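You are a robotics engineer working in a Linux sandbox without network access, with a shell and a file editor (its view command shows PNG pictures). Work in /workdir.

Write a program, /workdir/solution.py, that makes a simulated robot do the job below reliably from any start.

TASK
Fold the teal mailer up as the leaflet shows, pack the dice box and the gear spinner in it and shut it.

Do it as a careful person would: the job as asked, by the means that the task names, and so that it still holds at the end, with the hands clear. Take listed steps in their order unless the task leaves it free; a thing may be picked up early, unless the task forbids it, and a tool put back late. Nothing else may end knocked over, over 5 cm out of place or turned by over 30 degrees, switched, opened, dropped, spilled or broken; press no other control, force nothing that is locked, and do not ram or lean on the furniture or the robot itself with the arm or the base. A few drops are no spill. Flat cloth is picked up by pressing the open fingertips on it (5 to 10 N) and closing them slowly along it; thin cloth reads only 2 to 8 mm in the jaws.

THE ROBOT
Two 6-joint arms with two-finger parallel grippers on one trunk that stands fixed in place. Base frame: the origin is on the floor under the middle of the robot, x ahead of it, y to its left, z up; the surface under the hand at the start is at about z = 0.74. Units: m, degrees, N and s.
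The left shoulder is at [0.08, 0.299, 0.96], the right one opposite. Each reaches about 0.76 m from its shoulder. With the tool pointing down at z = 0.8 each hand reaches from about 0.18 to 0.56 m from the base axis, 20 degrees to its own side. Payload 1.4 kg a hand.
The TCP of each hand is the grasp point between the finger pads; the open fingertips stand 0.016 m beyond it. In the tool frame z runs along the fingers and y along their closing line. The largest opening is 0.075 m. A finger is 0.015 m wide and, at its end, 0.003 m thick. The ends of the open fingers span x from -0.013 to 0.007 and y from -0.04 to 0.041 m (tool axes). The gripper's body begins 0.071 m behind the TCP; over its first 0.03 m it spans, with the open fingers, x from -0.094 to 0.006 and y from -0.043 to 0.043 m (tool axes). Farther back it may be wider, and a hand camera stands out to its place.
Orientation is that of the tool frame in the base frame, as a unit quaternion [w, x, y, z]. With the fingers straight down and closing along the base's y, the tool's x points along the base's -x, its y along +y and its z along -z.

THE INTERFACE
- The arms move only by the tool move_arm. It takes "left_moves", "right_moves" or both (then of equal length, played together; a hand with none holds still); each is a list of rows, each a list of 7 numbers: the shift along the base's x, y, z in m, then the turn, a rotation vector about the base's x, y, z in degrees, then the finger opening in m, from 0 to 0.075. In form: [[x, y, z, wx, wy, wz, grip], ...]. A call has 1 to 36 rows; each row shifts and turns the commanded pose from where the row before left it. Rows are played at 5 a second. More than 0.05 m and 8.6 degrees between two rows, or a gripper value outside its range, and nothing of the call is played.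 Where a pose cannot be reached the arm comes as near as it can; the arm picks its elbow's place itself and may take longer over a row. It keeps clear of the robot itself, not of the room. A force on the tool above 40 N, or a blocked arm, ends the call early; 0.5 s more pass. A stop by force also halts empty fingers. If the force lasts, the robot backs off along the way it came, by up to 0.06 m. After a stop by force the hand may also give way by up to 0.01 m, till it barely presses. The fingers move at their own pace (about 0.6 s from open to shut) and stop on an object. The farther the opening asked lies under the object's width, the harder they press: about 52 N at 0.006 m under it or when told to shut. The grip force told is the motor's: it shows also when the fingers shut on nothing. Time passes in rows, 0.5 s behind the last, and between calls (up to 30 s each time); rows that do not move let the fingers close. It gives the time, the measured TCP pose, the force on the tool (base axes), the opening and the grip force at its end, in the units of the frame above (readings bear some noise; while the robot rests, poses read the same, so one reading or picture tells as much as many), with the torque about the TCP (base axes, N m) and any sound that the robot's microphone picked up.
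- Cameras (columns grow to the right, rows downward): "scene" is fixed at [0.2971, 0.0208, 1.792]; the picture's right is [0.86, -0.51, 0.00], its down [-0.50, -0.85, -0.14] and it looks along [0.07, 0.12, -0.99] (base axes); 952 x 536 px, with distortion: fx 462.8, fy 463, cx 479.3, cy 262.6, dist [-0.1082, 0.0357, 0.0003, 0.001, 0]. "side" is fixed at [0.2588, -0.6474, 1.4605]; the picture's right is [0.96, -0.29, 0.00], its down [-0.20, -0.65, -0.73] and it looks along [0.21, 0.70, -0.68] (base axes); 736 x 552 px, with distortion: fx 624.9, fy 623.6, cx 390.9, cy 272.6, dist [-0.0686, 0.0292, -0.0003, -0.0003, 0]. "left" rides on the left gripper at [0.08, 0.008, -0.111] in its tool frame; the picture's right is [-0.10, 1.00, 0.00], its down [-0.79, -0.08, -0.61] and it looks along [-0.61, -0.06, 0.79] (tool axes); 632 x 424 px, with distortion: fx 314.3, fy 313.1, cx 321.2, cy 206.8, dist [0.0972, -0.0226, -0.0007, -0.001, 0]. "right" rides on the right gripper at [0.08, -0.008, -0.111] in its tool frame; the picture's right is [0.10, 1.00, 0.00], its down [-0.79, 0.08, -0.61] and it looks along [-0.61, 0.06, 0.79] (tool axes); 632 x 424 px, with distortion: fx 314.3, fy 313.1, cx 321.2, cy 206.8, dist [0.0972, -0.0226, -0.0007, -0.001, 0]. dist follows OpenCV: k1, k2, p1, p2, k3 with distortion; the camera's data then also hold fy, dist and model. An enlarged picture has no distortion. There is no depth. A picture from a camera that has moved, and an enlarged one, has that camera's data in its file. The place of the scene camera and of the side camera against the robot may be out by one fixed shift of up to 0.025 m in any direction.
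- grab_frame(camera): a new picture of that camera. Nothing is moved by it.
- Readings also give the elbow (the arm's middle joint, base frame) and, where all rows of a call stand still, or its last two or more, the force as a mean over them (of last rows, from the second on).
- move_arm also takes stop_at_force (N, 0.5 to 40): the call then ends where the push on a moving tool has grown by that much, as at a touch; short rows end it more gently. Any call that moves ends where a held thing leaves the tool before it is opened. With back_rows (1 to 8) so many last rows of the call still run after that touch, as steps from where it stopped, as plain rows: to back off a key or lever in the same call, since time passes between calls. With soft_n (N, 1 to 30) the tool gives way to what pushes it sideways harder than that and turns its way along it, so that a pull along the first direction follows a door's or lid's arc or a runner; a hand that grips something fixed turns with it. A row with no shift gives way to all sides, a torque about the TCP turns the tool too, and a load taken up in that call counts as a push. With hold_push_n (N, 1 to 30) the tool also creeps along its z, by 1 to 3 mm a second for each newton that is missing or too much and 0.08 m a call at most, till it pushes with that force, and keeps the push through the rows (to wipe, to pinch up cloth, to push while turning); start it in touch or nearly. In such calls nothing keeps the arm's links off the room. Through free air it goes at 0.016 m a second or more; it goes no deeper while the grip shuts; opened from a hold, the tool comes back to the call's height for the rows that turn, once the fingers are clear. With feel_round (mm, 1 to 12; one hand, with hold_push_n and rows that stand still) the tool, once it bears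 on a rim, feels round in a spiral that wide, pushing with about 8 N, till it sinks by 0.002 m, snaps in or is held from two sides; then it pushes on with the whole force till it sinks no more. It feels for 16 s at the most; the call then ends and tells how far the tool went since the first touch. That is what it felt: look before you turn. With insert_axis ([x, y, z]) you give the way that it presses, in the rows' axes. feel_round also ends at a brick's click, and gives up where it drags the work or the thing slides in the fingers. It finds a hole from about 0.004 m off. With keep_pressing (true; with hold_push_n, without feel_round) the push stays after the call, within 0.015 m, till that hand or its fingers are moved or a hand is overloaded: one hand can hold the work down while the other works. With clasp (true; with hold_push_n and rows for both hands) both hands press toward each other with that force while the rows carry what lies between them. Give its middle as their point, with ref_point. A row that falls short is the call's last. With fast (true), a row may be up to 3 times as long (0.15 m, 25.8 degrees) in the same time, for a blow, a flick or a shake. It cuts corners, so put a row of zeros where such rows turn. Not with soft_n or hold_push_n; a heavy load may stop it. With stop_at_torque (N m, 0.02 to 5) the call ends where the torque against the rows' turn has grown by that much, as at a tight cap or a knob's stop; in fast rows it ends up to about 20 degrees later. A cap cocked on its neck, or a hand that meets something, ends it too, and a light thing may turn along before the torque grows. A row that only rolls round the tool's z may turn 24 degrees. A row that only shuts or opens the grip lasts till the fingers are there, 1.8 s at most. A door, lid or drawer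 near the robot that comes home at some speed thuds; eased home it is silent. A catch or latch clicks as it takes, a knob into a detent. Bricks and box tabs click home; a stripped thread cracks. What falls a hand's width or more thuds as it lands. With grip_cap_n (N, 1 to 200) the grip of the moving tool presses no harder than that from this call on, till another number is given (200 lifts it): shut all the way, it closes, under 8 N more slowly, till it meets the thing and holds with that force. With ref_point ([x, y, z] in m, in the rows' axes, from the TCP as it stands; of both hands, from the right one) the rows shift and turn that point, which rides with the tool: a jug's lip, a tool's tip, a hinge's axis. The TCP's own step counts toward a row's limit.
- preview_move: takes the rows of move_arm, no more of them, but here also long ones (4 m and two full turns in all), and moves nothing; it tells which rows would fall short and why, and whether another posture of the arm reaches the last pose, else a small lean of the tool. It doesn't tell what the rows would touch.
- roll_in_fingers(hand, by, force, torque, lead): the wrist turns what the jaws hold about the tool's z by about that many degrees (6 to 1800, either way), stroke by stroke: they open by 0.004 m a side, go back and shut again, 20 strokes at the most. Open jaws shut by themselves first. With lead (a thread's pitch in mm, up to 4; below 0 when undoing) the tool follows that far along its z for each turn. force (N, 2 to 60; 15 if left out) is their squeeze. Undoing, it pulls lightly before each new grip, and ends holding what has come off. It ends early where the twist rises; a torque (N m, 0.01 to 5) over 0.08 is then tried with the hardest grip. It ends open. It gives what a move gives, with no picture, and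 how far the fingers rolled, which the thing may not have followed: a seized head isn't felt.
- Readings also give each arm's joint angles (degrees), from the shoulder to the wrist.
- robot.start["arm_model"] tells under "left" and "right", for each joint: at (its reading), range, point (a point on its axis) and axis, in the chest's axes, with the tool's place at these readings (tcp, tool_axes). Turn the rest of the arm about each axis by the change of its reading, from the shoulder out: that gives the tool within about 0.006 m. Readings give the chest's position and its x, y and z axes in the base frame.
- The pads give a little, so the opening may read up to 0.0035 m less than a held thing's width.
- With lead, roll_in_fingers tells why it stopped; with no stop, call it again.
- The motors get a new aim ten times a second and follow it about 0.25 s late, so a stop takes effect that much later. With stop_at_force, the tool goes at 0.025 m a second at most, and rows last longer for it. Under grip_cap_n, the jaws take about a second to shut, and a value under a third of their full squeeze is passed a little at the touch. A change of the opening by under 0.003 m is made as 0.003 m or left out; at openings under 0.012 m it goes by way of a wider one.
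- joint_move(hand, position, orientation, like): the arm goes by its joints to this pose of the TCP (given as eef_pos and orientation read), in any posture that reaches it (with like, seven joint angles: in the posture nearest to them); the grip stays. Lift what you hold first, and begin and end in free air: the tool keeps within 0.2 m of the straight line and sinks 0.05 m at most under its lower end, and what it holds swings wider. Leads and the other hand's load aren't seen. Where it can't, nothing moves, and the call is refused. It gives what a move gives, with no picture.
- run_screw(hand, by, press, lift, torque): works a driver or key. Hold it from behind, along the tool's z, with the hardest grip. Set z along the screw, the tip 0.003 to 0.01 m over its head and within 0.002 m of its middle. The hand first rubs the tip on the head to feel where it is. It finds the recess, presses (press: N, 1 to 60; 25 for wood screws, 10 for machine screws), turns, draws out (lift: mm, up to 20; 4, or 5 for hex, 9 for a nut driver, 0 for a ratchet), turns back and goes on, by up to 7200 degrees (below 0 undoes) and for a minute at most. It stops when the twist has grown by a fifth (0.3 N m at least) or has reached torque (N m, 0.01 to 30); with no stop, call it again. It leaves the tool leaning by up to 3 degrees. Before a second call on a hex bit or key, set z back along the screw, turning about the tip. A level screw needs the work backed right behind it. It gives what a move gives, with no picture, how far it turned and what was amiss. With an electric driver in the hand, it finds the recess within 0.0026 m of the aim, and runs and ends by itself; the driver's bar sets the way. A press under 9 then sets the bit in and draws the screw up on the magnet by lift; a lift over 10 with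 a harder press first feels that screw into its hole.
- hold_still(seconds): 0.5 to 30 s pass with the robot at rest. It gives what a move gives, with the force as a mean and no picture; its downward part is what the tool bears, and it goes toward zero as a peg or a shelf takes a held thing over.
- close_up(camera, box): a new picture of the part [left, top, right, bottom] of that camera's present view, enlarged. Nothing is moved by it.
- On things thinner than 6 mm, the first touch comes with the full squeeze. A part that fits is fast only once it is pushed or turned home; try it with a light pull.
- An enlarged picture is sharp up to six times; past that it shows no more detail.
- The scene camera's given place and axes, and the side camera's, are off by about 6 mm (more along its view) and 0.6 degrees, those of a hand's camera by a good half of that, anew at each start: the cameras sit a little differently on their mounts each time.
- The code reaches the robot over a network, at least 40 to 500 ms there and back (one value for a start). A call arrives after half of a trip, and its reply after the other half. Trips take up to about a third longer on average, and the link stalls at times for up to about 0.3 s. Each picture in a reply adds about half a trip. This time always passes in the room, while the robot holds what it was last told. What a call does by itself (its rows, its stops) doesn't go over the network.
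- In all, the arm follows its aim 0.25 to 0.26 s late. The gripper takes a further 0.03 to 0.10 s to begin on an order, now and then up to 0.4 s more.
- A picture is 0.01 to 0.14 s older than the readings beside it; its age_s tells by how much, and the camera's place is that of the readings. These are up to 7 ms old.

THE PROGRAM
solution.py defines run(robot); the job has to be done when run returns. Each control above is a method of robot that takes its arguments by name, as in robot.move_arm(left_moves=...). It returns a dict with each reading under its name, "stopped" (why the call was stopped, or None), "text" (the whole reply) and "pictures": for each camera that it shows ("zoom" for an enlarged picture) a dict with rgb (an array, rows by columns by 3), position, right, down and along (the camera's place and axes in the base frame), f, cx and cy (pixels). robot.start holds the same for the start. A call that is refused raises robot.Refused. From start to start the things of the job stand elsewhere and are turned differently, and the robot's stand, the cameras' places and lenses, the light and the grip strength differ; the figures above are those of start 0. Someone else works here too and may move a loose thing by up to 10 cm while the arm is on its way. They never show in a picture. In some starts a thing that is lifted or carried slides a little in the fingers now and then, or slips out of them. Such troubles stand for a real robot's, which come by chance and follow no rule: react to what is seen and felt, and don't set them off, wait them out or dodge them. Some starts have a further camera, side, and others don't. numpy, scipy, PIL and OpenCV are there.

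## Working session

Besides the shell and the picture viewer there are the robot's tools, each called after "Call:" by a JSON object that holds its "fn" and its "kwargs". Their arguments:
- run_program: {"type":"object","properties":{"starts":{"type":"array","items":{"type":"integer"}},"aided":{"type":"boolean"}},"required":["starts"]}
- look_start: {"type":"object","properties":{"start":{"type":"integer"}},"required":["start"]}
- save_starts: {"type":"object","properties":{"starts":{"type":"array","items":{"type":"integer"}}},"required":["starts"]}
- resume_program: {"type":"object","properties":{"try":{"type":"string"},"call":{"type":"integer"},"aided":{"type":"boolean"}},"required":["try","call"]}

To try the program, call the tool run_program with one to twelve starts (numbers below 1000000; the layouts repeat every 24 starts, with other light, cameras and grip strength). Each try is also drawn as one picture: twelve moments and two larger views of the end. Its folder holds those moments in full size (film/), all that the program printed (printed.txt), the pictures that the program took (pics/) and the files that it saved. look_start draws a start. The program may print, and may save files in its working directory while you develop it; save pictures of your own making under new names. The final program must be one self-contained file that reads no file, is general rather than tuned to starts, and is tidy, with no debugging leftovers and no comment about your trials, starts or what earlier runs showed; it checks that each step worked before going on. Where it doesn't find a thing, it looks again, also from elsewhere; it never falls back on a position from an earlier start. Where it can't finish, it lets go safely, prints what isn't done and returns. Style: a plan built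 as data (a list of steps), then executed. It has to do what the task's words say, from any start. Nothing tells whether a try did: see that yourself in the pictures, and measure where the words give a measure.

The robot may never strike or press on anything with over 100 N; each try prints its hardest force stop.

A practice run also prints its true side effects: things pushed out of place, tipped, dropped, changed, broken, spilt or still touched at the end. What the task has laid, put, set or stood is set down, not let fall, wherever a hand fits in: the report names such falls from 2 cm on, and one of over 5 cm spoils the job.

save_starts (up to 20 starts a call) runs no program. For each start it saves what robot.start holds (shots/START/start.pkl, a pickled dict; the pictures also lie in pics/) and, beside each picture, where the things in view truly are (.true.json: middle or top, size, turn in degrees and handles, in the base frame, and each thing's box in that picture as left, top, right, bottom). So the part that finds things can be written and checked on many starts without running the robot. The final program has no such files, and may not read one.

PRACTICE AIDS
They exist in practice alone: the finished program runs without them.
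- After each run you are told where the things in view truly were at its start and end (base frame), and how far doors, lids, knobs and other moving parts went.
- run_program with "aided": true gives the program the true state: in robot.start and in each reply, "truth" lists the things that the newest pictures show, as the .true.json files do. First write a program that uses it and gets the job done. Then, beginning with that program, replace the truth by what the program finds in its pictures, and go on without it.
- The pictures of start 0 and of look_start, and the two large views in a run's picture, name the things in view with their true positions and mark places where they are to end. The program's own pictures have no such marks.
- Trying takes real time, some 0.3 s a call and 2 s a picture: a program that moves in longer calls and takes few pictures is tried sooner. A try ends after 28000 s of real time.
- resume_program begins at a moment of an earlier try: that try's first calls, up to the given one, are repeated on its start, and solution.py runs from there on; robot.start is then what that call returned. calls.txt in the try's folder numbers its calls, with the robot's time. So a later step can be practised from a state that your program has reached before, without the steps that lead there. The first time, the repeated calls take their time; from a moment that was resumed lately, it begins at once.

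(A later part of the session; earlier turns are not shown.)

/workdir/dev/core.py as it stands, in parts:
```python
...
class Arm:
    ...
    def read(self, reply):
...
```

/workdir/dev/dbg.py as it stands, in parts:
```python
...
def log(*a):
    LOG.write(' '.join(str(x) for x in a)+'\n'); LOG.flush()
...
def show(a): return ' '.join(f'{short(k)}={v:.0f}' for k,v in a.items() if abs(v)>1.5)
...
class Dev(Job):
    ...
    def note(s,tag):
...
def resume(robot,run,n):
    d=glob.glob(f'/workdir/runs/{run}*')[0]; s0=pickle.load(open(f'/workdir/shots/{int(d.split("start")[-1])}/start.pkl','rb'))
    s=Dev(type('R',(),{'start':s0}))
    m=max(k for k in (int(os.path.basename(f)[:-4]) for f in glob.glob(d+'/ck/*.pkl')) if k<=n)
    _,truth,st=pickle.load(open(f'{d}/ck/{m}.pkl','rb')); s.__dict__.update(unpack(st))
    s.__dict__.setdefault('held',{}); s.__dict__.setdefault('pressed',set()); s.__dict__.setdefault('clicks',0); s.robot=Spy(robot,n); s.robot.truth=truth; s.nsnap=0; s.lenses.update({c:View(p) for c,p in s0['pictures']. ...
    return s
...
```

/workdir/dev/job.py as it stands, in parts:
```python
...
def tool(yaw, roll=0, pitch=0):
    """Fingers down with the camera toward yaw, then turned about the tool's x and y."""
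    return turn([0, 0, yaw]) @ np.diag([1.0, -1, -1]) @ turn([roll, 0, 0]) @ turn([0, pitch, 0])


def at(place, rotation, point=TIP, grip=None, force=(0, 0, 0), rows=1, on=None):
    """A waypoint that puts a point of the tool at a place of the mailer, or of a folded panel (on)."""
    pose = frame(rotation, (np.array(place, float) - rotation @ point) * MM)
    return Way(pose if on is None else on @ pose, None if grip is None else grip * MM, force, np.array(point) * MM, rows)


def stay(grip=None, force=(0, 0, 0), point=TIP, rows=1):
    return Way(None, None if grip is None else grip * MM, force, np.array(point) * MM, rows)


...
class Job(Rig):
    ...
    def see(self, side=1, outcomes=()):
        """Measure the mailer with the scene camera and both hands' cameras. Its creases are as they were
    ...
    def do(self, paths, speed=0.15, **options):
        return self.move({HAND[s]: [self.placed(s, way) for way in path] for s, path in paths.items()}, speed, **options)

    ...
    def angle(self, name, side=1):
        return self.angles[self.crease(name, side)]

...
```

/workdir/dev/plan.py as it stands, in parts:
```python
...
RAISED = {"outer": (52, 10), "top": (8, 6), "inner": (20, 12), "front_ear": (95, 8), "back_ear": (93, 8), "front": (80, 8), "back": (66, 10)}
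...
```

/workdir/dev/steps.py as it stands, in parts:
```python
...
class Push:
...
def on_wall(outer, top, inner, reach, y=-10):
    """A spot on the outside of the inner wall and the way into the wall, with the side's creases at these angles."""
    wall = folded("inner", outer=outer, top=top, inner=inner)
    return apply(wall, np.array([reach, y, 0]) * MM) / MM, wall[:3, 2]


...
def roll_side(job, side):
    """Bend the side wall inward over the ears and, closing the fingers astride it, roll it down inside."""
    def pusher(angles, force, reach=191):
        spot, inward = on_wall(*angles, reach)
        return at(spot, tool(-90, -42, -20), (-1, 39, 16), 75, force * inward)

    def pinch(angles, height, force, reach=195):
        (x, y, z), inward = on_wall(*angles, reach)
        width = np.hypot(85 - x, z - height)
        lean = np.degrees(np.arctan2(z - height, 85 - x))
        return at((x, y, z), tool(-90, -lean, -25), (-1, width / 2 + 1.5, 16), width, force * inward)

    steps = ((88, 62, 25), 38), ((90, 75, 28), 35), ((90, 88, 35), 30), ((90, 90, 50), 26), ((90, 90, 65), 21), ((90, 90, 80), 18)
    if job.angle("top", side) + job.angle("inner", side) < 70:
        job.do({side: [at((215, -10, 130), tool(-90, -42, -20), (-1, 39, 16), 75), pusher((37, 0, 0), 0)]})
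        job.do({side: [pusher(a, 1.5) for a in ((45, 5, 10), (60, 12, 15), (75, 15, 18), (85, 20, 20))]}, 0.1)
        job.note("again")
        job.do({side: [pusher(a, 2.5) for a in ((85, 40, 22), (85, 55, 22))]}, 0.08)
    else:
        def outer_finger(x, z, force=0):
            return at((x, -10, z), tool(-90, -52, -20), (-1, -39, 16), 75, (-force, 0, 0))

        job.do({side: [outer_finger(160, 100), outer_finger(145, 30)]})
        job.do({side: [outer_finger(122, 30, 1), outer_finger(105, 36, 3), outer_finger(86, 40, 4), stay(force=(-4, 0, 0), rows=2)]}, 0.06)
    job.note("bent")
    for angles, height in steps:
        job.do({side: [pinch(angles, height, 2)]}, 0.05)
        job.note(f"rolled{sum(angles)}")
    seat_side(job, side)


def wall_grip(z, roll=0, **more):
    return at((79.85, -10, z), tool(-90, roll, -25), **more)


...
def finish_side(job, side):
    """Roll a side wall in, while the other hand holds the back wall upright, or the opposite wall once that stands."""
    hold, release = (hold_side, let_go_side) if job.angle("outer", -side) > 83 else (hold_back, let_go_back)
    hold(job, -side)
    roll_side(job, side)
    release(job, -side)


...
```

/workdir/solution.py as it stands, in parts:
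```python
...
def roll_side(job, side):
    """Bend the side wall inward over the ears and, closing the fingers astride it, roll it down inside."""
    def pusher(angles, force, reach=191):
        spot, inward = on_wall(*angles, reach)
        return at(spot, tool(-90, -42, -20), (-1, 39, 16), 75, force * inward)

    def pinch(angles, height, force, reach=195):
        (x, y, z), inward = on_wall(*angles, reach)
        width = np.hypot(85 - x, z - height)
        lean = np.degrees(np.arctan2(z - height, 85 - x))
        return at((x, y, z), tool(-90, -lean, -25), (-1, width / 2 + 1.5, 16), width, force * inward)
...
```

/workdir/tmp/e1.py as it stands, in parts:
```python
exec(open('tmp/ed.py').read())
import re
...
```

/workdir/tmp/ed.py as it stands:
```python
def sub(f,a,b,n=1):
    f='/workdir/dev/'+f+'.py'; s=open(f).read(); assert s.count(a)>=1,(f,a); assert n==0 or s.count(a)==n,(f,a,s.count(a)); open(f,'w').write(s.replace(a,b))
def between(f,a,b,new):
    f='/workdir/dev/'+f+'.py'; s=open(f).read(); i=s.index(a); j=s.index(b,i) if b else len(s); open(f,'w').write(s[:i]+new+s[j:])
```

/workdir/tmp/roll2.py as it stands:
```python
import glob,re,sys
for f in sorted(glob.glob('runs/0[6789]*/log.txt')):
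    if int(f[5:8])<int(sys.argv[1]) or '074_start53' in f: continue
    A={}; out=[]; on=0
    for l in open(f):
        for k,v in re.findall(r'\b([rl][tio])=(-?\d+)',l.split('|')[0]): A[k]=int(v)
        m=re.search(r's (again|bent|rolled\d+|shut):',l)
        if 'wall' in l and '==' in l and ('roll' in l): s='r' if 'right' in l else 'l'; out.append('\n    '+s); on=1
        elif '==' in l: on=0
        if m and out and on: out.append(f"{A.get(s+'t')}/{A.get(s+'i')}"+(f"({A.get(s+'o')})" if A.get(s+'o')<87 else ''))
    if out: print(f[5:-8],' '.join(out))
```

```bash
cd /workdir && python3 tmp/roll2.py 69; awk '$0 ~ /^ *(4[0-9][0-9]) /' runs/080_start100/calls.txt | cut -c1-70 | sed -n 25,75p; grep -n "def move" -A62 dev/core.py | head -130
```

```text
069_start19 
    r 10/28 41/38 56/38 70/38 92/37 96/46 96/59 87/78 76/104 
    l 6/19 32/35 58/36 77/36 98/36 98/48 98/60 87/78 72/108
069_start21 
    r 7/25 29/44 46/48 61/48 84/50 96/52 96/62 85/81 75/105 
    l 9/18 43/27 67/26 87/24 98/33 98/47 98/62 86/80 71/109
071_start13 
    r 9/27 41/40 57/40 71/41 92/40 95/47 95/60 86/80 75/105 
    l 8/19 42/29 68/29 85/27 98/33 98/49 98/61 85/81 70/110
071_start17 
    r 12/23 54/27 71/25 85/25 98/29 98/44 98/58 70/107 76/105 
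    l 9/20 41/30 65/28 83/28 91/38 98/46 98/59 86/79 72/108
071_start20 
    r 8/25 32/41 51/42 66/42 91/41 95/49 95/60 85/82 75/105 
    l 9/21 42/31 64/30 86/28 98/33 98/48 98/61 85/81 72/108
071_start22 
    r 7/26 29/45 44/48 62/49 83/49 94/52 94/62 84/83 76/104 
    l -1/-3(74) 38/22 69/18 92/21(86) 98/41 98/58 97/64 96/66 78/93 65/115
071_start23 
    r 10/28 43/38 64/38 76/37 94/38 95/49 95/62 86/79 72/108 
    l 7/22 37/36 62/32 81/32 98/35 98/50 98/61 88/77 70/110
074_start91 
    r 11/23 27/48 38/57 50/61 66/66 81/68 86/72 84/83 75/105
075_start53 
    r 7/26 27/48 40/55 53/56 70/59 84/62 92/66 86/80 77/103 
    l 9/20(49) 41/29(49) 65/29(49) 85/28(49) 99/33 99/47 99/60 88/77 71/109
076_start53 
    r 9/60(73) 14/86(76) 16/95(79) 16/101(85) 17/114(85) 17/128 19/137 34/130 59/121 
    r 34/73(54) 34/73(40) 14/95(48) 15/103(50) 15/105(57) 14/105(62) 14/105(62) 14/105(62) 13/105(66) 13/105(68) 13/105(66) 13/105(66) 
    r 
    r 23/73 32/82(69) 32/85(74) 24/93(78) -5/120(84) -14/129(85) -18/132(85) -11/127(85) -5/125 0/146
079_start53 
    r 3/None 7/None 9/None 15/None 15/None 15/None 12/None 10/18 4/18 4/19 4/19 4/19 
    r 
    r 7/20 39/36 62/31 73/34 91/37 94/48 94/63 86/80 71/109 
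    l 7/20(50) 58/31(50) 72/24(50) 84/28(50) 98/34 98/47 98/58 85/82 71/109
082_start100 
    r 8/25 37/39 55/40 68/40 91/40 98/45 98/58 86/80 74/106
424 761.8 s move_arm
425 763.0 s move_arm
426 764.0 s move_arm
427 765.3 s move_arm
428 766.5 s move_arm
429 767.5 s move_arm
430 768.9 s move_arm
431 769.7 s move_arm
432 772.6 s move_arm
433 775.9 s move_arm
434 779.1 s move_arm
435 783.1 s move_arm
436 787.2 s move_arm
437 789.0 s move_arm
438 789.1 s close_up
439 789.3 s close_up
440 789.5 s close_up
441 805.6 s move_arm
442 808.8 s move_arm
443 810.0 s move_arm
444 813.5 s move_arm
445 815.7 s move_arm
446 817.1 s move_arm
447 818.4 s move_arm
448 819.6 s move_arm
449 820.6 s move_arm
450 821.5 s move_arm
451 822.3 s move_arm
452 824.7 s move_arm
453 826.4 s move_arm
454 828.8 s move_arm
455 830.4 s move_arm
456 832.8 s move_arm
457 836.2 s move_arm
458 839.5 s move_arm
459 843.0 s move_arm
460 847.2 s move_arm
461 851.4 s move_arm
462 853.3 s move_arm
463 853.4 s close_up
464 853.6 s close_up
465 853.8 s close_up
466 869.1 s move_arm
467 872.2 s move_arm
468 873.4 s move_arm
469 876.8 s move_arm
470 879.0 s move_arm
471 880.5 s move_arm
472 882.0 s move_arm
473 883.2 s move_arm
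474 884.9 s move_arm
430:    def move(self, paths, speed=0.15, **options):
431-        """paths: for each hand a list of ways; the hands pass their waypoints together."""
432-        arms = {s: self.arms[s] for s in paths}
433-        last = {s: (a.true_pose(a.goal, a.heading), a.grip, a.load) for s, a in arms.items()}
434-        poses, grips, loads = ({s: [] for s in paths} for _ in range(3))
435-        for i in range(max(len(p) for p in paths.values())):
436-            ends, pivots, n = {}, {}, 1
437-            for s, path in paths.items():
438-                way = path[min(i, len(path) - 1)]
439-                T = last[s][0] if way.pose is None else way.pose
440-                load = np.r_[way.force, np.cross(T[:3, :3] @ way.point, way.force)]
441-                ends[s], pivots[s] = (T, last[s][1] if way.grip is None else way.grip, load), frame(None, way.point)
442-                step = gap(T @ pivots[s], last[s][0] @ pivots[s])
443-                length, angle = np.linalg.norm(step[:3]), np.linalg.norm(step[3:])
444-                n = max(n, way.rows, int(max(length, 0.12 * angle) / (speed / 5) + 0.999), int(np.degrees(angle) / 7.5) + 1)
445-            for s, pivot in pivots.items():
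446-                poses[s] += [blend(last[s][0] @ pivot, ends[s][0] @ pivot, k / n) @ inverse(pivot) for k in range(1, n + 1)]
447-                grips[s] += [ends[s][1]] * n
448-                loads[s] += list(np.linspace(last[s][2], ends[s][2], n + 1)[1:])
449-            last = ends
450-        drafts = {s: copy.copy(arm) for s, arm in arms.items()}
451-        rows = {s: self.rows(drafts[s], poses[s], grips[s], loads[s]) for s in paths}
452-        for s, draft in drafts.items():
453-            vars(arms[s]).update(vars(draft))
454-        return self.play(rows, **options)
455-
456-    def travel(self, poses):
457-        """Take open hands through free air to these poses: straight if their joints allow it, else by the joints."""
458-        try:
459-            self.move({side: [Way(T, 0.075)] for side, T in poses.items()}, 0.3, grip_cap_n=200)
460-        except OutOfReach:
461-            self.move({side: [Way(None, 0.075)] for side in poses}, grip_cap_n=200)
462-            for side, T in poses.items():
463-                arm = self.arms[side]
464-                arm.goal = arm.joints_for(T, arm.q0, arm.heading)[0]
465-                arm.aim = arm.chain(arm.goal)[0]
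466-        self.anchor()
467-
468-    def lag(self, side):
469-        """The shift that the hand lacks to be where it was sent."""
470-        arm = self.arms[side]
471-        return gap(arm.chain(arm.goal)[0], arm.chain(arm.q)[0])[:3]
472-
473-
474-class Trouble(Exception):
475-    """A step cannot go on as it was meant to."""
476-
477-
478-class OutOfReach(Trouble):
479-    """A move was not begun because a hand cannot follow it."""
```

```bash
cd /workdir && awk '$2>712 && $2<745' runs/080_start100/calls.txt | cut -c1-60; grep -n "def anchor" -A22 dev/core.py; grep -n "def call" -A22 dev/core.py; cat mk.sh; cat rl.sh
```

```text
407 712.4 s move_arm
408 713.4 s move_arm
409 714.4 s move_arm
410 715.5 s move_arm
411 716.5 s move_arm
412 717.5 s move_arm
413 721.1 s hold_still
414 725.3 s move_arm
415 729.6 s move_arm
416 731.4 s move_arm
417 731.5 s close_up
418 731.7 s close_up
419 731.9 s close_up
409:    def anchor(self):
410-        """In free air: tell the robot outright where the hands are aimed, should its aims have drifted from these."""
411-        for side, arm in self.arms.items():
412-            if self.adrift or np.degrees(np.abs(arm.goal - arm.q)).max() > 1.5:
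413-                x, y, z, w = Rotation.from_matrix(arm.aim[:3, :3]).as_quat().tolist()
414-                self.call("joint_move", hand=side, position=arm.aim[:3, 3].tolist(), orientation=[w, x, y, z], like=np.insert(np.degrees(arm.goal), 2, 0).tolist())
415-        self.adrift = False
416-
417-    def reaches(self, side, poses):
418-        """Whether the hand can go through these poses, by its own joints' ranges and by the robot's word."""
419-        arm = self.arms[side]
420-        q, last, rows = arm.goal, arm.aim, []
421-        for T in poses:
422-            q, left = arm.joints_for(T, q, arm.heading)
423-            spare = np.degrees(np.minimum(q - arm.limits[:, 0], arm.limits[:, 1] - q))
424-            if left > 0.001 or spare.min() < 6 or spare[2] < 15 or (arm.chain(q)[0] @ arm.mount)[0, 3] < 0.21:
425-                return False
426-            step, last = gap(arm.chain(q)[0], last), arm.chain(q)[0]
427-            rows.append([*step[:3].tolist(), *np.degrees(step[3:]).tolist(), 0.075])
428-        return "fall short" not in self.call("preview_move", **{side + "_moves": rows})["text"]
429-
430-    def move(self, paths, speed=0.15, **options):
431-        """paths: for each hand a list of ways; the hands pass their waypoints together."""
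336:    def call(self, name, **arguments):
337-        reply = getattr(self.robot, name)(**arguments)
338-        self.clicks += "heard: click" in reply["text"]
339-        if "left_eef_pos" in reply:
340-            self.time = reply["time"]
341-            for arm in self.arms.values():
342-                arm.read(reply)
343-        return reply
344-
345-    def look(self, camera, points=None):
346-        """A new picture; with points, an enlarged one of the part that holds them."""
347-        pose = self.arms[camera].pose @ self.arms[camera].mount if camera in SIDES else self.scene
348-        lens = self.lenses[camera]
349-        if points is not None:
350-            pixels = np.clip(lens.project(points, pose), 0, lens.teal.shape[::-1])
351-            box = [int(v) for v in (*pixels.min(0), *pixels.max(0))]
352-        if points is None or min(box[2] - box[0], box[3] - box[1]) < 20:
353-            picture = self.call("grab_frame", camera=camera)["pictures"][camera]
354-        else:
355-            picture = self.call("close_up", camera=camera, box=box)["pictures"]["zoom"]
356-        return View(picture, pose, [body for arm in self.arms.values() for body in arm.bodies()])
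357-
358-    def rows(self, arm, poses, grips, loads):
cat dev/core.py dev/model.py dev/see.py dev/job.py dev/steps.py dev/items.py dev/plan.py dev/dbg.py exp/$1.py > solution.py; echo "run=guard(run)" >> solution.py
# rl.sh [RUN] : steps, sees, warnings;  rv.sh RUN FROM TO : all notes between calls
d=$(python3 mont.py "$@"); echo $d; grep -E 'SEE|!!|==|CRASH|FAILED|DONE|calib|^D |moved|item at' $d/log.txt | sed 's/stops so far.*//; s/(the readings.*//' | cut -c1-200
```

```bash
cd /workdir && cp -r dev dev_bak12 && python3 - <<'E'
exec(open('tmp/ed.py').read())
sub('steps','''    def pusher(angles, force, reach=191):''','''    def pusher(angles, reach, force):''')
sub('steps','''    def pinch(angles, height, force, reach=195):''','''    def pinch(angles, reach, height, force):''')
sub('steps','''    steps = ((88, 62, 25), 38), ((90, 75, 28), 35), ((90, 88, 35), 30), ((90, 90, 50), 26), ((90, 90, 65), 21), ((90, 90, 80), 18)
''','''    steps = (((88, 62, 25), 183, 38, 2.8), ((90, 75, 28), 187, 35, 2.4), ((90, 88, 35), 191, 30, 2.2),
             ((90, 90, 50), 195, 26, 2), ((90, 90, 65), 195, 21, 2), ((90, 90, 80), 195, 18, 2))
''')
sub('steps','''pusher((37, 0, 0), 0)]})
        job.do({side: [pusher(a, 1.5) for a in ((45, 5, 10), (60, 12, 15), (75, 15, 18), (85, 20, 20))]}, 0.1)
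        job.note("again")
        job.do({side: [pusher(a, 2.5) for a in ((85, 40, 22), (85, 55, 22))]}, 0.08)''','''pusher((37, 0, 0), 191, 0)]})
        job.do({side: [pusher((45, 5, 10), 183, 1.5), pusher((60, 10, 15), 174, 1.5), pusher((75, 10, 18), 168, 1.5), pusher((85, 20, 20), 170, 2.5)]}, 0.1)
        job.note("again")
        job.do({side: [pusher((85, 40, 22), 175, 3.8), pusher((85, 55, 22), 180, 3.3)]}, 0.08)''')
sub('steps','''    for angles, height in steps:
        job.do({side: [pinch(angles, height, 2)]}, 0.05)
        job.note(f"rolled{sum(angles)}")''','''    for step in steps:
        job.do({side: [pinch(*step)]}, 0.05)
        job.note(f"rolled{sum(step[0])}")''')
E
cat > exp/g4.py <<'E'
def run(robot):
    j=resume(robot,'082_start100',409); j.robot.n=419; j.adrift=True
    j.see(-1,[RAISED]); log('== roll the left wall in'); finish_side(j,-1)
E
sh mk.sh g4
```

```text
(no output)
```

Call:
{"fn": "resume_program", "kwargs": {"try": "080_start100", "call": 419, "aided": true}}

```text
start 100: the program ran to its end; ended at 776 s after 22 calls; force stops 0; side effects: none; picture: runs/083_start100/film.png
truly, at the start (base frame, m): teal mailer middle [0.479, -0.07, 0.741], turned -35.0 degrees; dice box middle [0.435, -0.306, 0.749], turned -131.0 degrees; teal mailer inside top [0.481, -0.067, 0.743], turned -35.0 degrees; gear spinner middle [0.339, 0.243, 0.748], turned 61.0 degrees; teal mailer left inner wall middle [0.331, 0.035, 0.741], turned to -0.0 degrees (shut 90.0, open 0.0); teal mailer left wall top middle [0.358, 0.016, 0.741], turned to -0.0 degrees (shut 90.0, open 0.0); teal mailer left outer wall middle [0.386, -0.004, 0.741], turned to -0.0 degrees (shut 90.0, open 0.0); teal mailer left back ear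 middle [0.442, 0.055, 0.741], turned to 0.0 degrees (shut 90.0, open 0.0); teal mailer left lid wing middle [0.496, 0.117, 0.741], turned to 0.0 degrees (shut 90.0, open 0.0); teal mailer left front ear middle [0.349, -0.076, 0.741], turned to -0.0 degrees (shut 90.0, open 0.0); teal mailer back wall middle [0.526, -0.003, 0.741], turned to -0.0 degrees (shut 90.0, open 0.0); teal mailer lid middle [0.573, 0.063, 0.741], turned to -0.0 degrees (shut 90.0, open 0.0); teal mailer front wall middle [0.432, -0.136, 0.741], turned to 0.0 degrees (shut 90.0, open 0.0); teal mailer tuck flap middle [0.617, 0.125, 0.741], turned to -0.0 degrees (shut 90.0, open 0.0); teal mailer right back ear middle [0.609, -0.063, 0.741], turned to 0.0 degrees (shut 90.0, open 0.0); teal mailer right lid wing middle [0.65, 0.008, 0.741], turned to 0.0 degrees (shut 90.0, open 0.0)
truly, at the end (base frame, m): teal mailer middle [0.425, 0.007, 0.741], turned -90.0 degrees; dice box middle [0.426, -0.456, 0.749], turned 179.0 degrees; teal mailer inside top [0.429, 0.007, 0.743], turned -90.0 degrees; gear spinner middle [0.425, 0.46, 0.748], turned 103.0 degrees; teal mailer left wall top middle [0.424, 0.087, 0.803], turned to 80.6 degrees (shut 90.0, open 0.0); teal mailer right wall top middle [0.425, -0.073, 0.802], turned to 93.7 degrees (shut 90.0, open 0.0); teal mailer left lid wing middle [0.485, 0.101, 0.852], turned to 6.3 degrees (shut 90.0, open 0.0); teal mailer right lid wing middle [0.488, -0.087, 0.851], turned to 0.0 degrees (shut 90.0, open 0.0); teal mailer right front ear middle [0.396, -0.073, 0.771], turned to 89.4 degrees (shut 90.0, open 0.0); teal mailer left front ear middle [0.395, 0.087, 0.771], turned to 89.4 degrees (shut 90.0, open 0.0); teal mailer left outer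 wall middle [0.424, 0.09, 0.772], turned to 89.6 degrees (shut 90.0, open 0.0); teal mailer right outer wall middle [0.425, -0.077, 0.772], turned to 89.6 degrees (shut 90.0, open 0.0); teal mailer left inner wall middle [0.424, 0.083, 0.774], turned to 98.7 degrees (shut 90.0, open 0.0); teal mailer right inner wall middle [0.425, -0.069, 0.772], turned to 85.6 degrees (shut 90.0, open 0.0); teal mailer left back ear middle [0.454, 0.087, 0.771], turned to 89.4 degrees (shut 90.0, open 0.0); teal mailer right back ear middle [0.455, -0.073, 0.771], turned to 89.4 degrees (shut 90.0, open 0.0)
truly, parts that move: teal mailer left inner wall turns from 90 (shut) to 0 (open) degrees: -0 at the start, -0 to 109.2 on the way, 98.7 at the end; teal mailer left wall top turns from 90 (shut) to 0 (open) degrees: -0 at the start, -1.1 to 98.6 on the way, 80.6 at the end; teal mailer left outer wall turns from 90 (shut) to 0 (open) degrees: -0 at the start, -0.1 to 90.4 on the way, 89.6 at the end; teal mailer left back ear turns from 90 (shut) to 0 (open) degrees: 0 at the start, -4.2 to 161.5 on the way, 89.4 at the end; teal mailer left lid wing turns from 90 (shut) to 0 (open) degrees: 0 at the start, -0.6 to 33.3 on the way, 6.3 at the end; teal mailer left front ear turns from 90 (shut) to 0 (open) degrees: -0 at the start, -22.6 to 161.6 on the way, 89.4 at the end; teal mailer back wall turns from 90 (shut) to 0 (open) degrees: -0 at the start, -0 to 137.7 on the way, 88.9 at the end; teal mailer lid turns from 90 (shut) to 0 (open) degrees: -0 at the start, -25.5 to 3.9 on the way, -11.3 at the end
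```

```bash
cd /workdir && grep -v '^$' runs/083*/log.txt | cut -c1-170
```

```text
[425] 734s SEE 419,6,-91 lt=1(+3) li=16 rt=94(-6) ri=86(+6)
== roll the left wall in
[428] 748s side held: rt=94 lid=-11 | d0,-1,0[(1, 0)]
[430] 754s again: lt=5 li=21 | d0,-1,1[(1, 0)] L(105,-13,58) F(-1,-1,2) w75
[431] 755s bent: lt=40 li=36 | d0,-1,1 L(91,-13,48) F(-3,-2,4) w75
[432] 756s rolled175: lt=64 li=34 | d0,-1,1 L(70,-13,49) F(0,3,2) w49
[433] 758s rolled193: lt=87 | d0,-1,1 L(69,-13,41) F(0,-1,2) w49
[434] 759s rolled213: lt=99 li=36 | d0,-1,1 L(68,-13,35) F(-1,-2,3) w44
[435] 760s rolled230: lo=90 li=49 | d0,-1,0 L(70,-11,29) F(0,-1,2) w38
[436] 761s rolled245: li=62 | d0,-1,0 L(73,-11,24) F(1,-1,2) w28
[437] 762s rolled260: li=78 lt=87 | d0,-1,0
[438] 765s shut: li=109 lt=71 | d-1,0,1[(1, 0)] L(78,-10,24) F(-1,-2,2) w8
   !! 439 move_arm  heard: click
[439] 768s slid: li=100 lt=81 | d-1,0,0 L(75,-8,19) F(0,-1,15) w10 [[463.0, 0.0], [-453.0, 2.0]]
[440] 772s side: rt=95 | d-1,0,0[(1, 0)]
```

```bash
cd /workdir && cat > exp/g2.py <<'E'
def run(robot):
    j=resume(robot,'075_start53',337); log('== roll the right wall in'); finish_side(j,1)
E
sh mk.sh g2
```

```text
(no output)
```

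Call:
{"fn": "resume_program", "kwargs": {"try": "075_start53", "call": 337, "aided": true}}

```text
start 53: the program ran to its end; ended at 617 s after 16 calls; force stops 0; side effects: none; picture: runs/084_start53/film.png
truly, at the start (base frame, m): teal mailer middle [0.438, 0.014, 0.741], turned -119.0 degrees; dice box middle [0.403, -0.302, 0.749], turned -179.0 degrees; teal mailer inside top [0.442, 0.012, 0.743], turned -119.0 degrees; gear spinner middle [0.409, 0.218, 0.748], turned -177.0 degrees; teal mailer right inner wall middle [0.351, -0.145, 0.741], turned to -0.0 degrees (shut 90.0, open 0.0); teal mailer right wall top middle [0.367, -0.116, 0.741], turned to -0.0 degrees (shut 90.0, open 0.0); teal mailer right outer wall middle [0.383, -0.086, 0.741], turned to -0.0 degrees (shut 90.0, open 0.0); teal mailer right back ear middle [0.459, -0.115, 0.741], turned to 0.0 degrees (shut 90.0, open 0.0); teal mailer right front ear middle [0.318, -0.037, 0.741], turned to -0.0 degrees (shut 90.0, open 0.0); teal mailer right lid wing middle [0.535, -0.147, 0.741], turned to 0.0 degrees (shut 90.0, open 0.0); teal mailer back wall middle [0.51, -0.026, 0.741], turned to -0.0 degrees (shut 90.0, open 0.0); teal mailer front wall middle [0.366, 0.053, 0.741], turned to 0.0 degrees (shut 90.0, open 0.0); teal mailer lid middle [0.58, -0.065, 0.741], turned to -0.0 degrees (shut 90.0, open 0.0); teal mailer tuck flap middle [0.648, -0.102, 0.741], turned to -0.0 degrees (shut 90.0, open 0.0); teal mailer left back ear middle [0.558, 0.065, 0.741], turned to 0.0 degrees (shut 90.0, open 0.0); teal mailer left outer wall middle [0.493, 0.114, 0.741], turned to -0.0 degrees (shut 90.0, open 0.0)
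truly, at the end (base frame, m): teal mailer middle [0.435, -0.007, 0.741], turned -86.0 degrees; dice box middle [0.431, -0.454, 0.749], turned -179.0 degrees; teal mailer inside top [0.439, -0.007, 0.743], turned -86.0 degrees; gear spinner middle [0.424, 0.461, 0.748], turned -163.0 degrees; teal mailer left inner wall middle [0.422, 0.173, 0.743], turned to -0.0 degrees (shut 90.0, open 0.0); teal mailer left wall top middle [0.424, 0.14, 0.742], turned to 0.0 degrees (shut 90.0, open 0.0); teal mailer left lid wing middle [0.487, 0.091, 0.852], turned to 0.0 degrees (shut 90.0, open 0.0); teal mailer right lid wing middle [0.497, -0.097, 0.852], turned to 6.6 degrees (shut 90.0, open 0.0); teal mailer right wall top middle [0.44, -0.087, 0.803], turned to 81.8 degrees (shut 90.0, open 0.0); teal mailer left front ear middle [0.399, 0.072, 0.771], turned to 86.9 degrees (shut 90.0, open 0.0); teal mailer left outer wall middle [0.427, 0.107, 0.742], turned to 0.7 degrees (shut 90.0, open 0.0); teal mailer right front ear middle [0.41, -0.089, 0.771], turned to 89.4 degrees (shut 90.0, open 0.0); teal mailer right outer wall middle [0.44, -0.09, 0.772], turned to 89.6 degrees (shut 90.0, open 0.0); teal mailer right inner wall middle [0.44, -0.083, 0.774], turned to 97.5 degrees (shut 90.0, open 0.0); teal mailer left back ear middle [0.459, 0.075, 0.771], turned to 88.2 degrees (shut 90.0, open 0.0); teal mailer right back ear middle [0.47, -0.085, 0.771], turned to 89.4 degrees (shut 90.0, open 0.0)
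truly, parts that move: teal mailer right inner wall turns from 90 (shut) to 0 (open) degrees: -0 at the start, -0 to 109.6 on the way, 97.5 at the end; teal mailer right wall top turns from 90 (shut) to 0 (open) degrees: -0 at the start, -0 to 97.7 on the way, 81.8 at the end; teal mailer right outer wall turns from 90 (shut) to 0 (open) degrees: -0 at the start, -0 to 90.7 on the way, 89.6 at the end; teal mailer right back ear turns from 90 (shut) to 0 (open) degrees: 0 at the start, 0 to 97.5 on the way, 89.4 at the end; teal mailer right front ear turns from 90 (shut) to 0 (open) degrees: -0 at the start, -0 to 96.1 on the way, 89.4 at the end; teal mailer right lid wing turns from 90 (shut) to 0 (open) degrees: 0 at the start, 0 to 6.6 on the way, 6.6 at the end; teal mailer back wall turns from 90 (shut) to 0 (open) degrees: -0 at the start, -0 to 87.7 on the way, 87.7 at the end; teal mailer front wall turns from 90 (shut) to 0 (open) degrees: 0 at the start, 0 to 88.4 on the way, 88.4 at the end
```

```bash
cd /workdir && grep -v '^$' runs/084*/log.txt | cut -c1-170
```

```text
== roll the right wall in
[340] 589s back held: lbe=88 back=86 front=86 | d2,1,2[(1, 1)] L(77,23,36) F(2,1,12) w2
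[342] 595s again: lbe=90 rt=5 ro=90 ri=21 | d-1,-2,0[(1, 1)] R(107,-17,56) F(2,-1,0) w74
[343] 596s bent: rt=42 ri=34 rbe=97 | d-2,-2,-1 R(93,-18,46) F(4,-2,4) w75
[344] 597s rolled175: rt=60 | d-2,-2,-1 R(71,-16,49) F(1,1,2) w49
[345] 598s rolled193: rt=78 rbe=96 | d-3,-2,-1 R(68,-13,44) F(1,-1,0) w49
[346] 600s rolled213: rt=95 ri=36 rbe=92 | d-3,-2,-1 R(69,-11,36) F(1,-2,3) w45
[347] 601s rolled230: ri=44 rt=97 rfe=91 ro=89 rbe=91 | d-3,-2,-1 R(69,-9,31) F(1,-2,3) w38
[348] 602s rolled245: ri=61 rbe=89 | d-2,-1,0 R(73,-8,26) F(-1,-1,2) w28
[349] 603s rolled260: rfe=89 ri=77 rt=88 | d-2,-1,0
[350] 606s shut: ri=110 ro=90 rt=70 | d-1,-1,0 R(78,-8,25) F(1,-1,3) w8 L(79,23,36) F(1,1,9) w2
   !! 351 move_arm  heard: click
[351] 609s slid: ri=98 rt=82 front=88 | d-1,-1,0 R(77,-8,20) F(1,-1,16) w9 [[447.0, -24.0], [-467.0, 14.0]]
[352] 613s side: lbe=89 back=88 | d-2,0,1[(1, 1)]
```

```bash
cd /workdir && grep -v '^$' runs/076_start53/log.txt | grep -B3 -A8 '^\[360\]' | cut -c1-170 | head -20; python3 - <<'E'
exec(open('tmp/ed.py').read())
sub('steps','''        spot, inward = on_wall(*angles, reach)
        return at(spot, tool(-90, -42, -20), (-1, 39, 16), 75, force * inward)''','''        spot, inward = on_wall(*np.maximum(angles, (0, top - 8, inner - 8)), reach)
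        return at(spot, tool(-90, -42, -20), (-1, 39, 16), 75, force * inward)''')
sub('steps','''    if job.angle("top", side) + job.angle("inner", side) < 70:''','''    top, inner = job.angle("top", side), job.angle("inner", side)
    if top + inner < 70 or top < 35 and top + inner < 100:''')
E
cat > exp/g2.py <<'E'
def run(robot):
    j=resume(robot,'076_start53',360); log(show(j.angles)); log('== roll the right wall in'); finish_side(j,1)
E
sh mk.sh g2
```

```text
[346] == push the front wall upright
70>88 f2.0 r51; 100>89 f1.0 r47; 100>89 f2.7 r47; 100>92 f4.0 r47; 100>92 f4.0 r47; 
[356] 657s front shut: rt=4 | d1,2,1
[360] 659s SEE 421,-13,-89 front=86 rt=4(+10) ri=35(-9)
[360] == roll the right wall in
[363] 670s back held: lbe=88 back=86 front=86 | d1,1,1[(1, 0)] L(76,24,36) F(1,1,11) w2
[365] 676s again: ri=60 rt=9 ro=73 | d1,1,1[(1, 0)] R(94,-15,74) F(2,0,0) w75
[366] 677s bent: rt=14 ri=86 ro=76 | d1,1,1[(1, 0)] R(78,-16,48) F(1,2,0) w75
[367] 678s rolled175: ri=95 rt=16 ro=79 | d1,1,1[(1, 0)] R(68,-17,45) F(0,2,-1) w59
[368] 680s rolled193: ri=101 ro=85 | d1,1,1[(1, 0)] R(64,-14,41) F(1,-2,2) w54
[369] 681s rolled213: rfe=91 ri=114 rt=17 | d1,1,1[(1, 0)] R(67,-12,35) F(1,-2,1) w47
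[370] 682s rolled230: rfe=89 ri=128 ro=88 rbe=89 | d1,0,1 R(73,-10,29) F(1,-3,2) w38
[371] 683s rolled245: ri=137 ro=90 rt=19 | d2,1,2 R(76,-11,23) F(0,-1,3) w28
```

Call:
{"fn": "resume_program", "kwargs": {"try": "076_start53", "call": 360, "aided": true}}

```text
start 53: the program ran to its end; ended at 704 s after 18 calls; force stops 0; side effects: none; picture: runs/085_start53/film.png
truly, at the start (base frame, m): teal mailer middle [0.438, 0.014, 0.741], turned -119.0 degrees; dice box middle [0.403, -0.302, 0.749], turned -179.0 degrees; teal mailer inside top [0.442, 0.012, 0.743], turned -119.0 degrees; gear spinner middle [0.409, 0.218, 0.748], turned -177.0 degrees; teal mailer right inner wall middle [0.351, -0.145, 0.741], turned to -0.0 degrees (shut 90.0, open 0.0); teal mailer right wall top middle [0.367, -0.116, 0.741], turned to -0.0 degrees (shut 90.0, open 0.0); teal mailer right outer wall middle [0.383, -0.086, 0.741], turned to -0.0 degrees (shut 90.0, open 0.0); teal mailer right back ear middle [0.459, -0.115, 0.741], turned to 0.0 degrees (shut 90.0, open 0.0); teal mailer right front ear middle [0.318, -0.037, 0.741], turned to -0.0 degrees (shut 90.0, open 0.0); teal mailer right lid wing middle [0.535, -0.147, 0.741], turned to 0.0 degrees (shut 90.0, open 0.0); teal mailer back wall middle [0.51, -0.026, 0.741], turned to -0.0 degrees (shut 90.0, open 0.0); teal mailer front wall middle [0.366, 0.053, 0.741], turned to 0.0 degrees (shut 90.0, open 0.0); teal mailer lid middle [0.58, -0.065, 0.741], turned to -0.0 degrees (shut 90.0, open 0.0); teal mailer tuck flap middle [0.648, -0.102, 0.741], turned to -0.0 degrees (shut 90.0, open 0.0); teal mailer left back ear middle [0.558, 0.065, 0.741], turned to 0.0 degrees (shut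 90.0, open 0.0); teal mailer left outer wall middle [0.493, 0.114, 0.741], turned to -0.0 degrees (shut 90.0, open 0.0)
truly, at the end (base frame, m): teal mailer middle [0.434, -0.009, 0.741], turned -88.0 degrees; dice box middle [0.431, -0.454, 0.749], turned -179.0 degrees; teal mailer inside top [0.438, -0.009, 0.743], turned -88.0 degrees; gear spinner middle [0.424, 0.461, 0.748], turned -163.0 degrees; teal mailer right wall top middle [0.439, -0.131, 0.793], turned to 34.8 degrees (shut 90.0, open 0.0); teal mailer left inner wall middle [0.426, 0.171, 0.743], turned to -0.0 degrees (shut 90.0, open 0.0); teal mailer right inner wall middle [0.438, -0.103, 0.806], turned to 74.0 degrees (shut 90.0, open 0.0); teal mailer left wall top middle [0.427, 0.138, 0.742], turned to 0.0 degrees (shut 90.0, open 0.0); teal mailer right outer wall middle [0.438, -0.112, 0.766], turned to 51.7 degrees (shut 90.0, open 0.0); teal mailer right front ear middle [0.406, -0.091, 0.772], turned to 88.7 degrees (shut 90.0, open 0.0); teal mailer left front ear middle [0.399, 0.071, 0.772], turned to 86.4 degrees (shut 90.0, open 0.0); teal mailer left outer wall middle [0.429, 0.105, 0.742], turned to 0.6 degrees (shut 90.0, open 0.0); teal mailer left lid wing middle [0.518, 0.089, 0.846], turned to 0.0 degrees (shut 90.0, open 0.0); teal mailer right lid wing middle [0.524, -0.1, 0.847], turned to 6.6 degrees (shut 90.0, open 0.0); teal mailer left back ear middle [0.469, 0.073, 0.776], turned to 88.6 degrees (shut 90.0, open 0.0); teal mailer right back ear middle [0.476, -0.088, 0.776], turned to 88.9 degrees (shut 90.0, open 0.0)
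truly, parts that move: teal mailer right inner wall turns from 90 (shut) to 0 (open) degrees: -0 at the start, -0 to 136.6 on the way, 74 at the end; teal mailer right wall top turns from 90 (shut) to 0 (open) degrees: -0 at the start, -0 to 61.5 on the way, 34.8 at the end; teal mailer right outer wall turns from 90 (shut) to 0 (open) degrees: -0 at the start, -0 to 90.5 on the way, 51.7 at the end; teal mailer right back ear turns from 90 (shut) to 0 (open) degrees: 0 at the start, 0 to 91.9 on the way, 88.9 at the end; teal mailer right front ear turns from 90 (shut) to 0 (open) degrees: -0 at the start, -0 to 95.9 on the way, 88.7 at the end; teal mailer right lid wing turns from 90 (shut) to 0 (open) degrees: 0 at the start, 0 to 6.6 on the way, 6.6 at the end; teal mailer back wall turns from 90 (shut) to 0 (open) degrees: -0 at the start, -0 to 86.9 on the way, 86.9 at the end; teal mailer front wall turns from 90 (shut) to 0 (open) degrees: 0 at the start, 0 to 85.8 on the way, 85.7 at the end
```

```bash
cd /workdir && grep -v '^$' runs/085*/log.txt | cut -c1-170
```

```text
front=86 back=56 lid=-5 lfe=87 lbe=90 rfe=95 rbe=92 rw=6 ro=46 rt=14 ri=26
== roll the right wall in
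[363] 669s back held: lbe=88 back=86 front=86 | d2,1,1[(1, 0)] L(77,24,38) F(1,1,12) w2
[365] 674s again: rt=9 ri=56 ro=79 | d1,1,1[(1, 0)] R(105,-14,60) F(1,-2,1) w75
[366] 676s bent: rt=13 ro=87 ri=79 | d1,0,1[(1, 0)] R(88,-16,46) F(1,-1,3) w75
[367] 676s rolled175: rt=16 ro=90 ri=92 | d1,0,1[(1, 0)] R(73,-16,46) F(1,2,2) w49
[368] 678s rolled193: rt=17 ri=101 | d1,0,1[(1, 0)] R(68,-14,41) F(0,1,0) w49
[369] 679s rolled213: ri=115 rt=18 | d1,1,1[(1, 0)] R(70,-12,34) F(1,-3,3) w45
[370] 681s rolled230: rfe=89 ri=128 ro=89 rbe=89 | d1,1,1[(1, 0)] R(72,-10,29) F(-1,2,2) w38
[371] 682s rolled245: ri=137 ro=90 lbe=87 | d2,2,2 R(75,-10,24) F(-1,0,3) w28
[372] 683s rolled260: ri=131 rt=34 | d2,2,2 R(79,-10,23) F(-2,0,3) w18
[373] 686s shut: ri=121 rt=59 | d2,2,2[(1, 0)] R(83,-9,24) F(2,-4,1) w8
[374] 689s slid: ri=119 rt=61 | d2,2,2 R(81,-11,19) F(1,0,16) w9 [[443.0, -32.0], [-471.0, 19.0]]
[375] 693s slid:  | d2,2,2 R(81,-12,10) F(0,1,15) w9 [[443.0, -32.0], [-471.0, 19.0]]
[376] 696s slid: ri=118 | d1,1,1 R(80,-16,4) F(-1,4,15) w9 [[444.0, -27.0], [-470.0, 14.0]]
[377] 700s side: lbe=89 rt=35 | d1,0,1[(1, 0)]
```

```bash
cd /workdir && cat > exp/g2.py <<'E'
def run(robot):
    j=resume(robot,'085_start53',374); side=1
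    for force,squeeze in ((26,12),(32,15),(36,18)):
        j.do({side:[stay(rows=2),stay(14,rows=3),wall_grip(26,rows=3)]}); j.note('up')
        j.do({side:[stay(0,rows=6),wall_grip(24,force=(0,0,-force),rows=8),stay(force=(0,0,-force),rows=2)]},grip_cap_n=squeeze); j.note('pull')
    for roll in (10,20):
        j.do({side:[stay(rows=2),stay(14,rows=3),wall_grip(40,rows=3)]}); j.note('up')
        j.do({side:[stay(0,rows=6),stay(force=(0,0,-20),rows=3),wall_grip(40,roll,force=(0,0,-20),rows=8),stay(force=(0,0,-20),rows=2)]},grip_cap_n=25); j.note('rock')
E
sh mk.sh g2
```

```text
(no output)
```

Call:
{"fn": "resume_program", "kwargs": {"try": "085_start53", "call": 374, "aided": true}}

```text
start 53: the program ran to its end; ended at 721 s after 11 calls; force stops 0; side effects: order box left back ear is still touched; order box right side is still touched; order box right inner is still touched; order box lid is still touched; picture: runs/086_start53/film.png
truly, at the start (base frame, m): teal mailer middle [0.438, 0.014, 0.741], turned -119.0 degrees; dice box middle [0.403, -0.302, 0.749], turned -179.0 degrees; teal mailer inside top [0.442, 0.012, 0.743], turned -119.0 degrees; gear spinner middle [0.409, 0.218, 0.748], turned -177.0 degrees; teal mailer right inner wall middle [0.351, -0.145, 0.741], turned to -0.0 degrees (shut 90.0, open 0.0); teal mailer right wall top middle [0.367, -0.116, 0.741], turned to -0.0 degrees (shut 90.0, open 0.0); teal mailer right outer wall middle [0.383, -0.086, 0.741], turned to -0.0 degrees (shut 90.0, open 0.0); teal mailer right back ear middle [0.459, -0.115, 0.741], turned to 0.0 degrees (shut 90.0, open 0.0); teal mailer right front ear middle [0.318, -0.037, 0.741], turned to -0.0 degrees (shut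 90.0, open 0.0); teal mailer right lid wing middle [0.535, -0.147, 0.741], turned to 0.0 degrees (shut 90.0, open 0.0); teal mailer back wall middle [0.51, -0.026, 0.741], turned to -0.0 degrees (shut 90.0, open 0.0); teal mailer front wall middle [0.366, 0.053, 0.741], turned to 0.0 degrees (shut 90.0, open 0.0); teal mailer lid middle [0.58, -0.065, 0.741], turned to -0.0 degrees (shut 90.0, open 0.0); teal mailer tuck flap middle [0.648, -0.102, 0.741], turned to -0.0 degrees (shut 90.0, open 0.0); teal mailer left back ear middle [0.558, 0.065, 0.741], turned to 0.0 degrees (shut 90.0, open 0.0); teal mailer left outer wall middle [0.493, 0.114, 0.741], turned to -0.0 degrees (shut 90.0, open 0.0)
truly, at the end (base frame, m): teal mailer middle [0.434, -0.002, 0.742], turned -89.0 degrees; dice box middle [0.431, -0.454, 0.749], turned -179.0 degrees; teal mailer inside top [0.438, -0.002, 0.743], turned -89.0 degrees; gear spinner middle [0.424, 0.461, 0.748], turned -163.0 degrees; teal mailer right front ear middle [0.405, -0.082, 0.772], turned to 90.0 degrees (shut 90.0, open 0.0); teal mailer left back ear middle [0.461, 0.078, 0.77], turned to 90.7 degrees (shut 90.0, open 0.0); teal mailer right inner wall middle [0.436, -0.079, 0.776], turned to 119.5 degrees (shut 90.0, open 0.0); teal mailer right outer wall middle [0.436, -0.085, 0.772], turned to 90.4 degrees (shut 90.0, open 0.0); teal mailer right wall top middle [0.436, -0.082, 0.804], turned to 60.0 degrees (shut 90.0, open 0.0); teal mailer left front ear middle [0.402, 0.079, 0.772], turned to 86.4 degrees (shut 90.0, open 0.0); teal mailer left outer wall middle [0.432, 0.112, 0.742], turned to 0.8 degrees (shut 90.0, open 0.0); teal mailer right back ear middle [0.464, -0.081, 0.77], turned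 to 90.0 degrees (shut 90.0, open 0.0); teal mailer left lid wing middle [0.487, 0.093, 0.852], turned to -0.9 degrees (shut 90.0, open 0.0); teal mailer left wall top middle [0.431, 0.146, 0.742], turned to 0.0 degrees (shut 90.0, open 0.0); teal mailer front wall middle [0.38, -0.003, 0.772], turned to 85.8 degrees (shut 90.0, open 0.0); teal mailer back wall middle [0.485, -0.001, 0.772], turned to 91.2 degrees (shut 90.0, open 0.0)
truly, parts that move: teal mailer right inner wall turns from 90 (shut) to 0 (open) degrees: -0 at the start, -0 to 136.6 on the way, 119.5 at the end; teal mailer right wall top turns from 90 (shut) to 0 (open) degrees: -0 at the start, -0 to 62.9 on the way, 60 at the end; teal mailer right outer wall turns from 90 (shut) to 0 (open) degrees: -0 at the start, -0 to 90.5 on the way, 90.4 at the end; teal mailer right back ear turns from 90 (shut) to 0 (open) degrees: 0 at the start, 0 to 91.9 on the way, 90 at the end; teal mailer right front ear turns from 90 (shut) to 0 (open) degrees: -0 at the start, -0 to 95.9 on the way, 90 at the end; teal mailer right lid wing turns from 90 (shut) to 0 (open) degrees: 0 at the start, 0 to 6.6 on the way, 6.6 at the end; teal mailer back wall turns from 90 (shut) to 0 (open) degrees: -0 at the start, -0 to 91.3 on the way, 91.2 at the end; teal mailer front wall turns from 90 (shut) to 0 (open) degrees: 0 at the start, 0 to 85.8 on the way, 85.8 at the end
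```

```bash
cd /workdir && grep -v '^$' runs/086*/log.txt | cut -c1-170
```

```text
[375] 692s up: rt=52 back=90 | d2,2,2[(3, 3)] R(80,-9,26) F(-1,1,-2) w14
[376] 696s pull: lbe=89 rt=60 | d1,0,1 R(78,-15,19) F(-1,2,19) w8 L(78,21,36) F(0,1,9) w2
[377] 698s up: rt=52 back=91 | d1,1,1[(2, 1)] R(79,-12,26) F(0,0,-2) w14
[378] 702s pull: rt=59 | d0,0,0 R(78,-15,21) F(-3,0,20) w8
[379] 705s up: rt=51 | d1,2,2[(1, 0)] R(80,-12,25) F(1,-1,-2) w14
[380] 709s pull: ri=120 rt=60 | d0,1,1 R(78,-14,22) F(-3,1,20) w8
[381] 712s up: ri=119 rt=52 | d1,2,2[(2, 1)] R(79,-13,36) F(0,1,-3) w14
   !! 382 move_arm  the right forearm leant on something, up to 6 N
[382] 716s rock: ri=117 rt=63 | d-1,0,0 R(77,-19,31) F(3,-3,16) w10
   !! 383 move_arm  right hand out of reach, approached as far as the arm can: row 1 (row 1: the arm would meet the other arm; short by 0.047 m and 8.0 degrees)
[383] 717s up:  | d-1,0,0 R(79,-23,29) F(3,-2,16) w10
   !! 384 move_arm stopped in row 11 (right hand): the arm was blocked; the commanded pose is now the measured one the right forearm leant on something, up to 8 N / stopp
CRASH Trouble('stopped in row 11 (right hand): the arm was blocked; the commanded pose is now the measured one') [('run', 1969), ('do', 823), ('move', 454), ('play', 388)
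```

```bash
cd /workdir && python3 - <<'E'
exec(open('tmp/ed.py').read())
sub('steps','''on_wall(*np.maximum(angles, (0, top - 8, inner - 8)), reach)''','''on_wall(*angles, reach)''')
sub('steps','''    top, inner = job.angle("top", side), job.angle("inner", side)
    if top + inner < 70 or top < 35 and top + inner < 100:''','''    if job.angle("top", side) + job.angle("inner", side) < 70:''')
sub('steps','''    """Bend the side wall inward over the ears and, closing the fingers astride it, roll it down inside."""''','''    """Bend the side wall inward over the ears and, closing the fingers astride it, roll it down inside.
    The finger starts near the two creases and slides outward, so that the top one gives before the inner one."""''')
E
python3 mkfinal.py && cp solution.py final_v3.py && rm -rf dev_bak12 && cp -r dev dev_bak12 && awk 'length>130' solution.py; wc -l solution.py; python3 -m pyflakes solution.py 2>&1 | head; grep -n "def roll_side" -A34 solution.py
```

```text
1853 solution.py
python3.13: No module named pyflakes
1176:def roll_side(job, side):
1177-    """Bend the side wall inward over the ears and, closing the fingers astride it, roll it down inside.
1178-    The finger starts near the two creases and slides outward, so that the top one gives before the inner one."""
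1179-    def pusher(angles, reach, force):
1180-        spot, inward = on_wall(*angles, reach)
1181-        return at(spot, tool(-90, -42, -20), (-1, 39, 16), 75, force * inward)
1182-
1183-    def pinch(angles, reach, height, force):
1184-        (x, y, z), inward = on_wall(*angles, reach)
1185-        width = np.hypot(85 - x, z - height)
1186-        lean = np.degrees(np.arctan2(z - height, 85 - x))
1187-        return at((x, y, z), tool(-90, -lean, -25), (-1, width / 2 + 1.5, 16), width, force * inward)
1188-
1189-    steps = (((88, 62, 25), 183, 38, 2.8), ((90, 75, 28), 187, 35, 2.4), ((90, 88, 35), 191, 30, 2.2),
1190-             ((90, 90, 50), 195, 26, 2), ((90, 90, 65), 195, 21, 2), ((90, 90, 80), 195, 18, 2))
1191-    if job.angle("top", side) + job.angle("inner", side) < 70:
1192-        job.do({side: [at((215, -10, 130), tool(-90, -42, -20), (-1, 39, 16), 75), pusher((37, 0, 0), 191, 0)]})
1193-        job.do({side: [pusher((45, 5, 10), 183, 1.5), pusher((60, 10, 15), 174, 1.5), pusher((75, 10, 18), 168, 1.5),
1194-                       pusher((85, 20, 20), 170, 2.5)]}, 0.1)
1195-        job.do({side: [pusher((85, 40, 22), 175, 3.8), pusher((85, 55, 22), 180, 3.3)]}, 0.08)
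1196-    else:
1197-        def outer_finger(x, z, force=0):
1198-            return at((x, -10, z), tool(-90, -52, -20), (-1, -39, 16), 75, (-force, 0, 0))
1199-
1200-        job.do({side: [outer_finger(160, 100), outer_finger(145, 30)]})
1201-        job.do({side: [outer_finger(122, 30, 1), outer_finger(105, 36, 3), outer_finger(86, 40, 4),
1202-                       stay(force=(-4, 0, 0), rows=2)]}, 0.06)
1203-    for step in steps:
1204-        job.do({side: [pinch(*step)]}, 0.05)
1205-    seat_side(job, side)
1206-
1207-
1208-def wall_grip(z, roll=0, **more):
1209-    return at((79.85, -10, z), tool(-90, roll, -25), **more)
1210-
```

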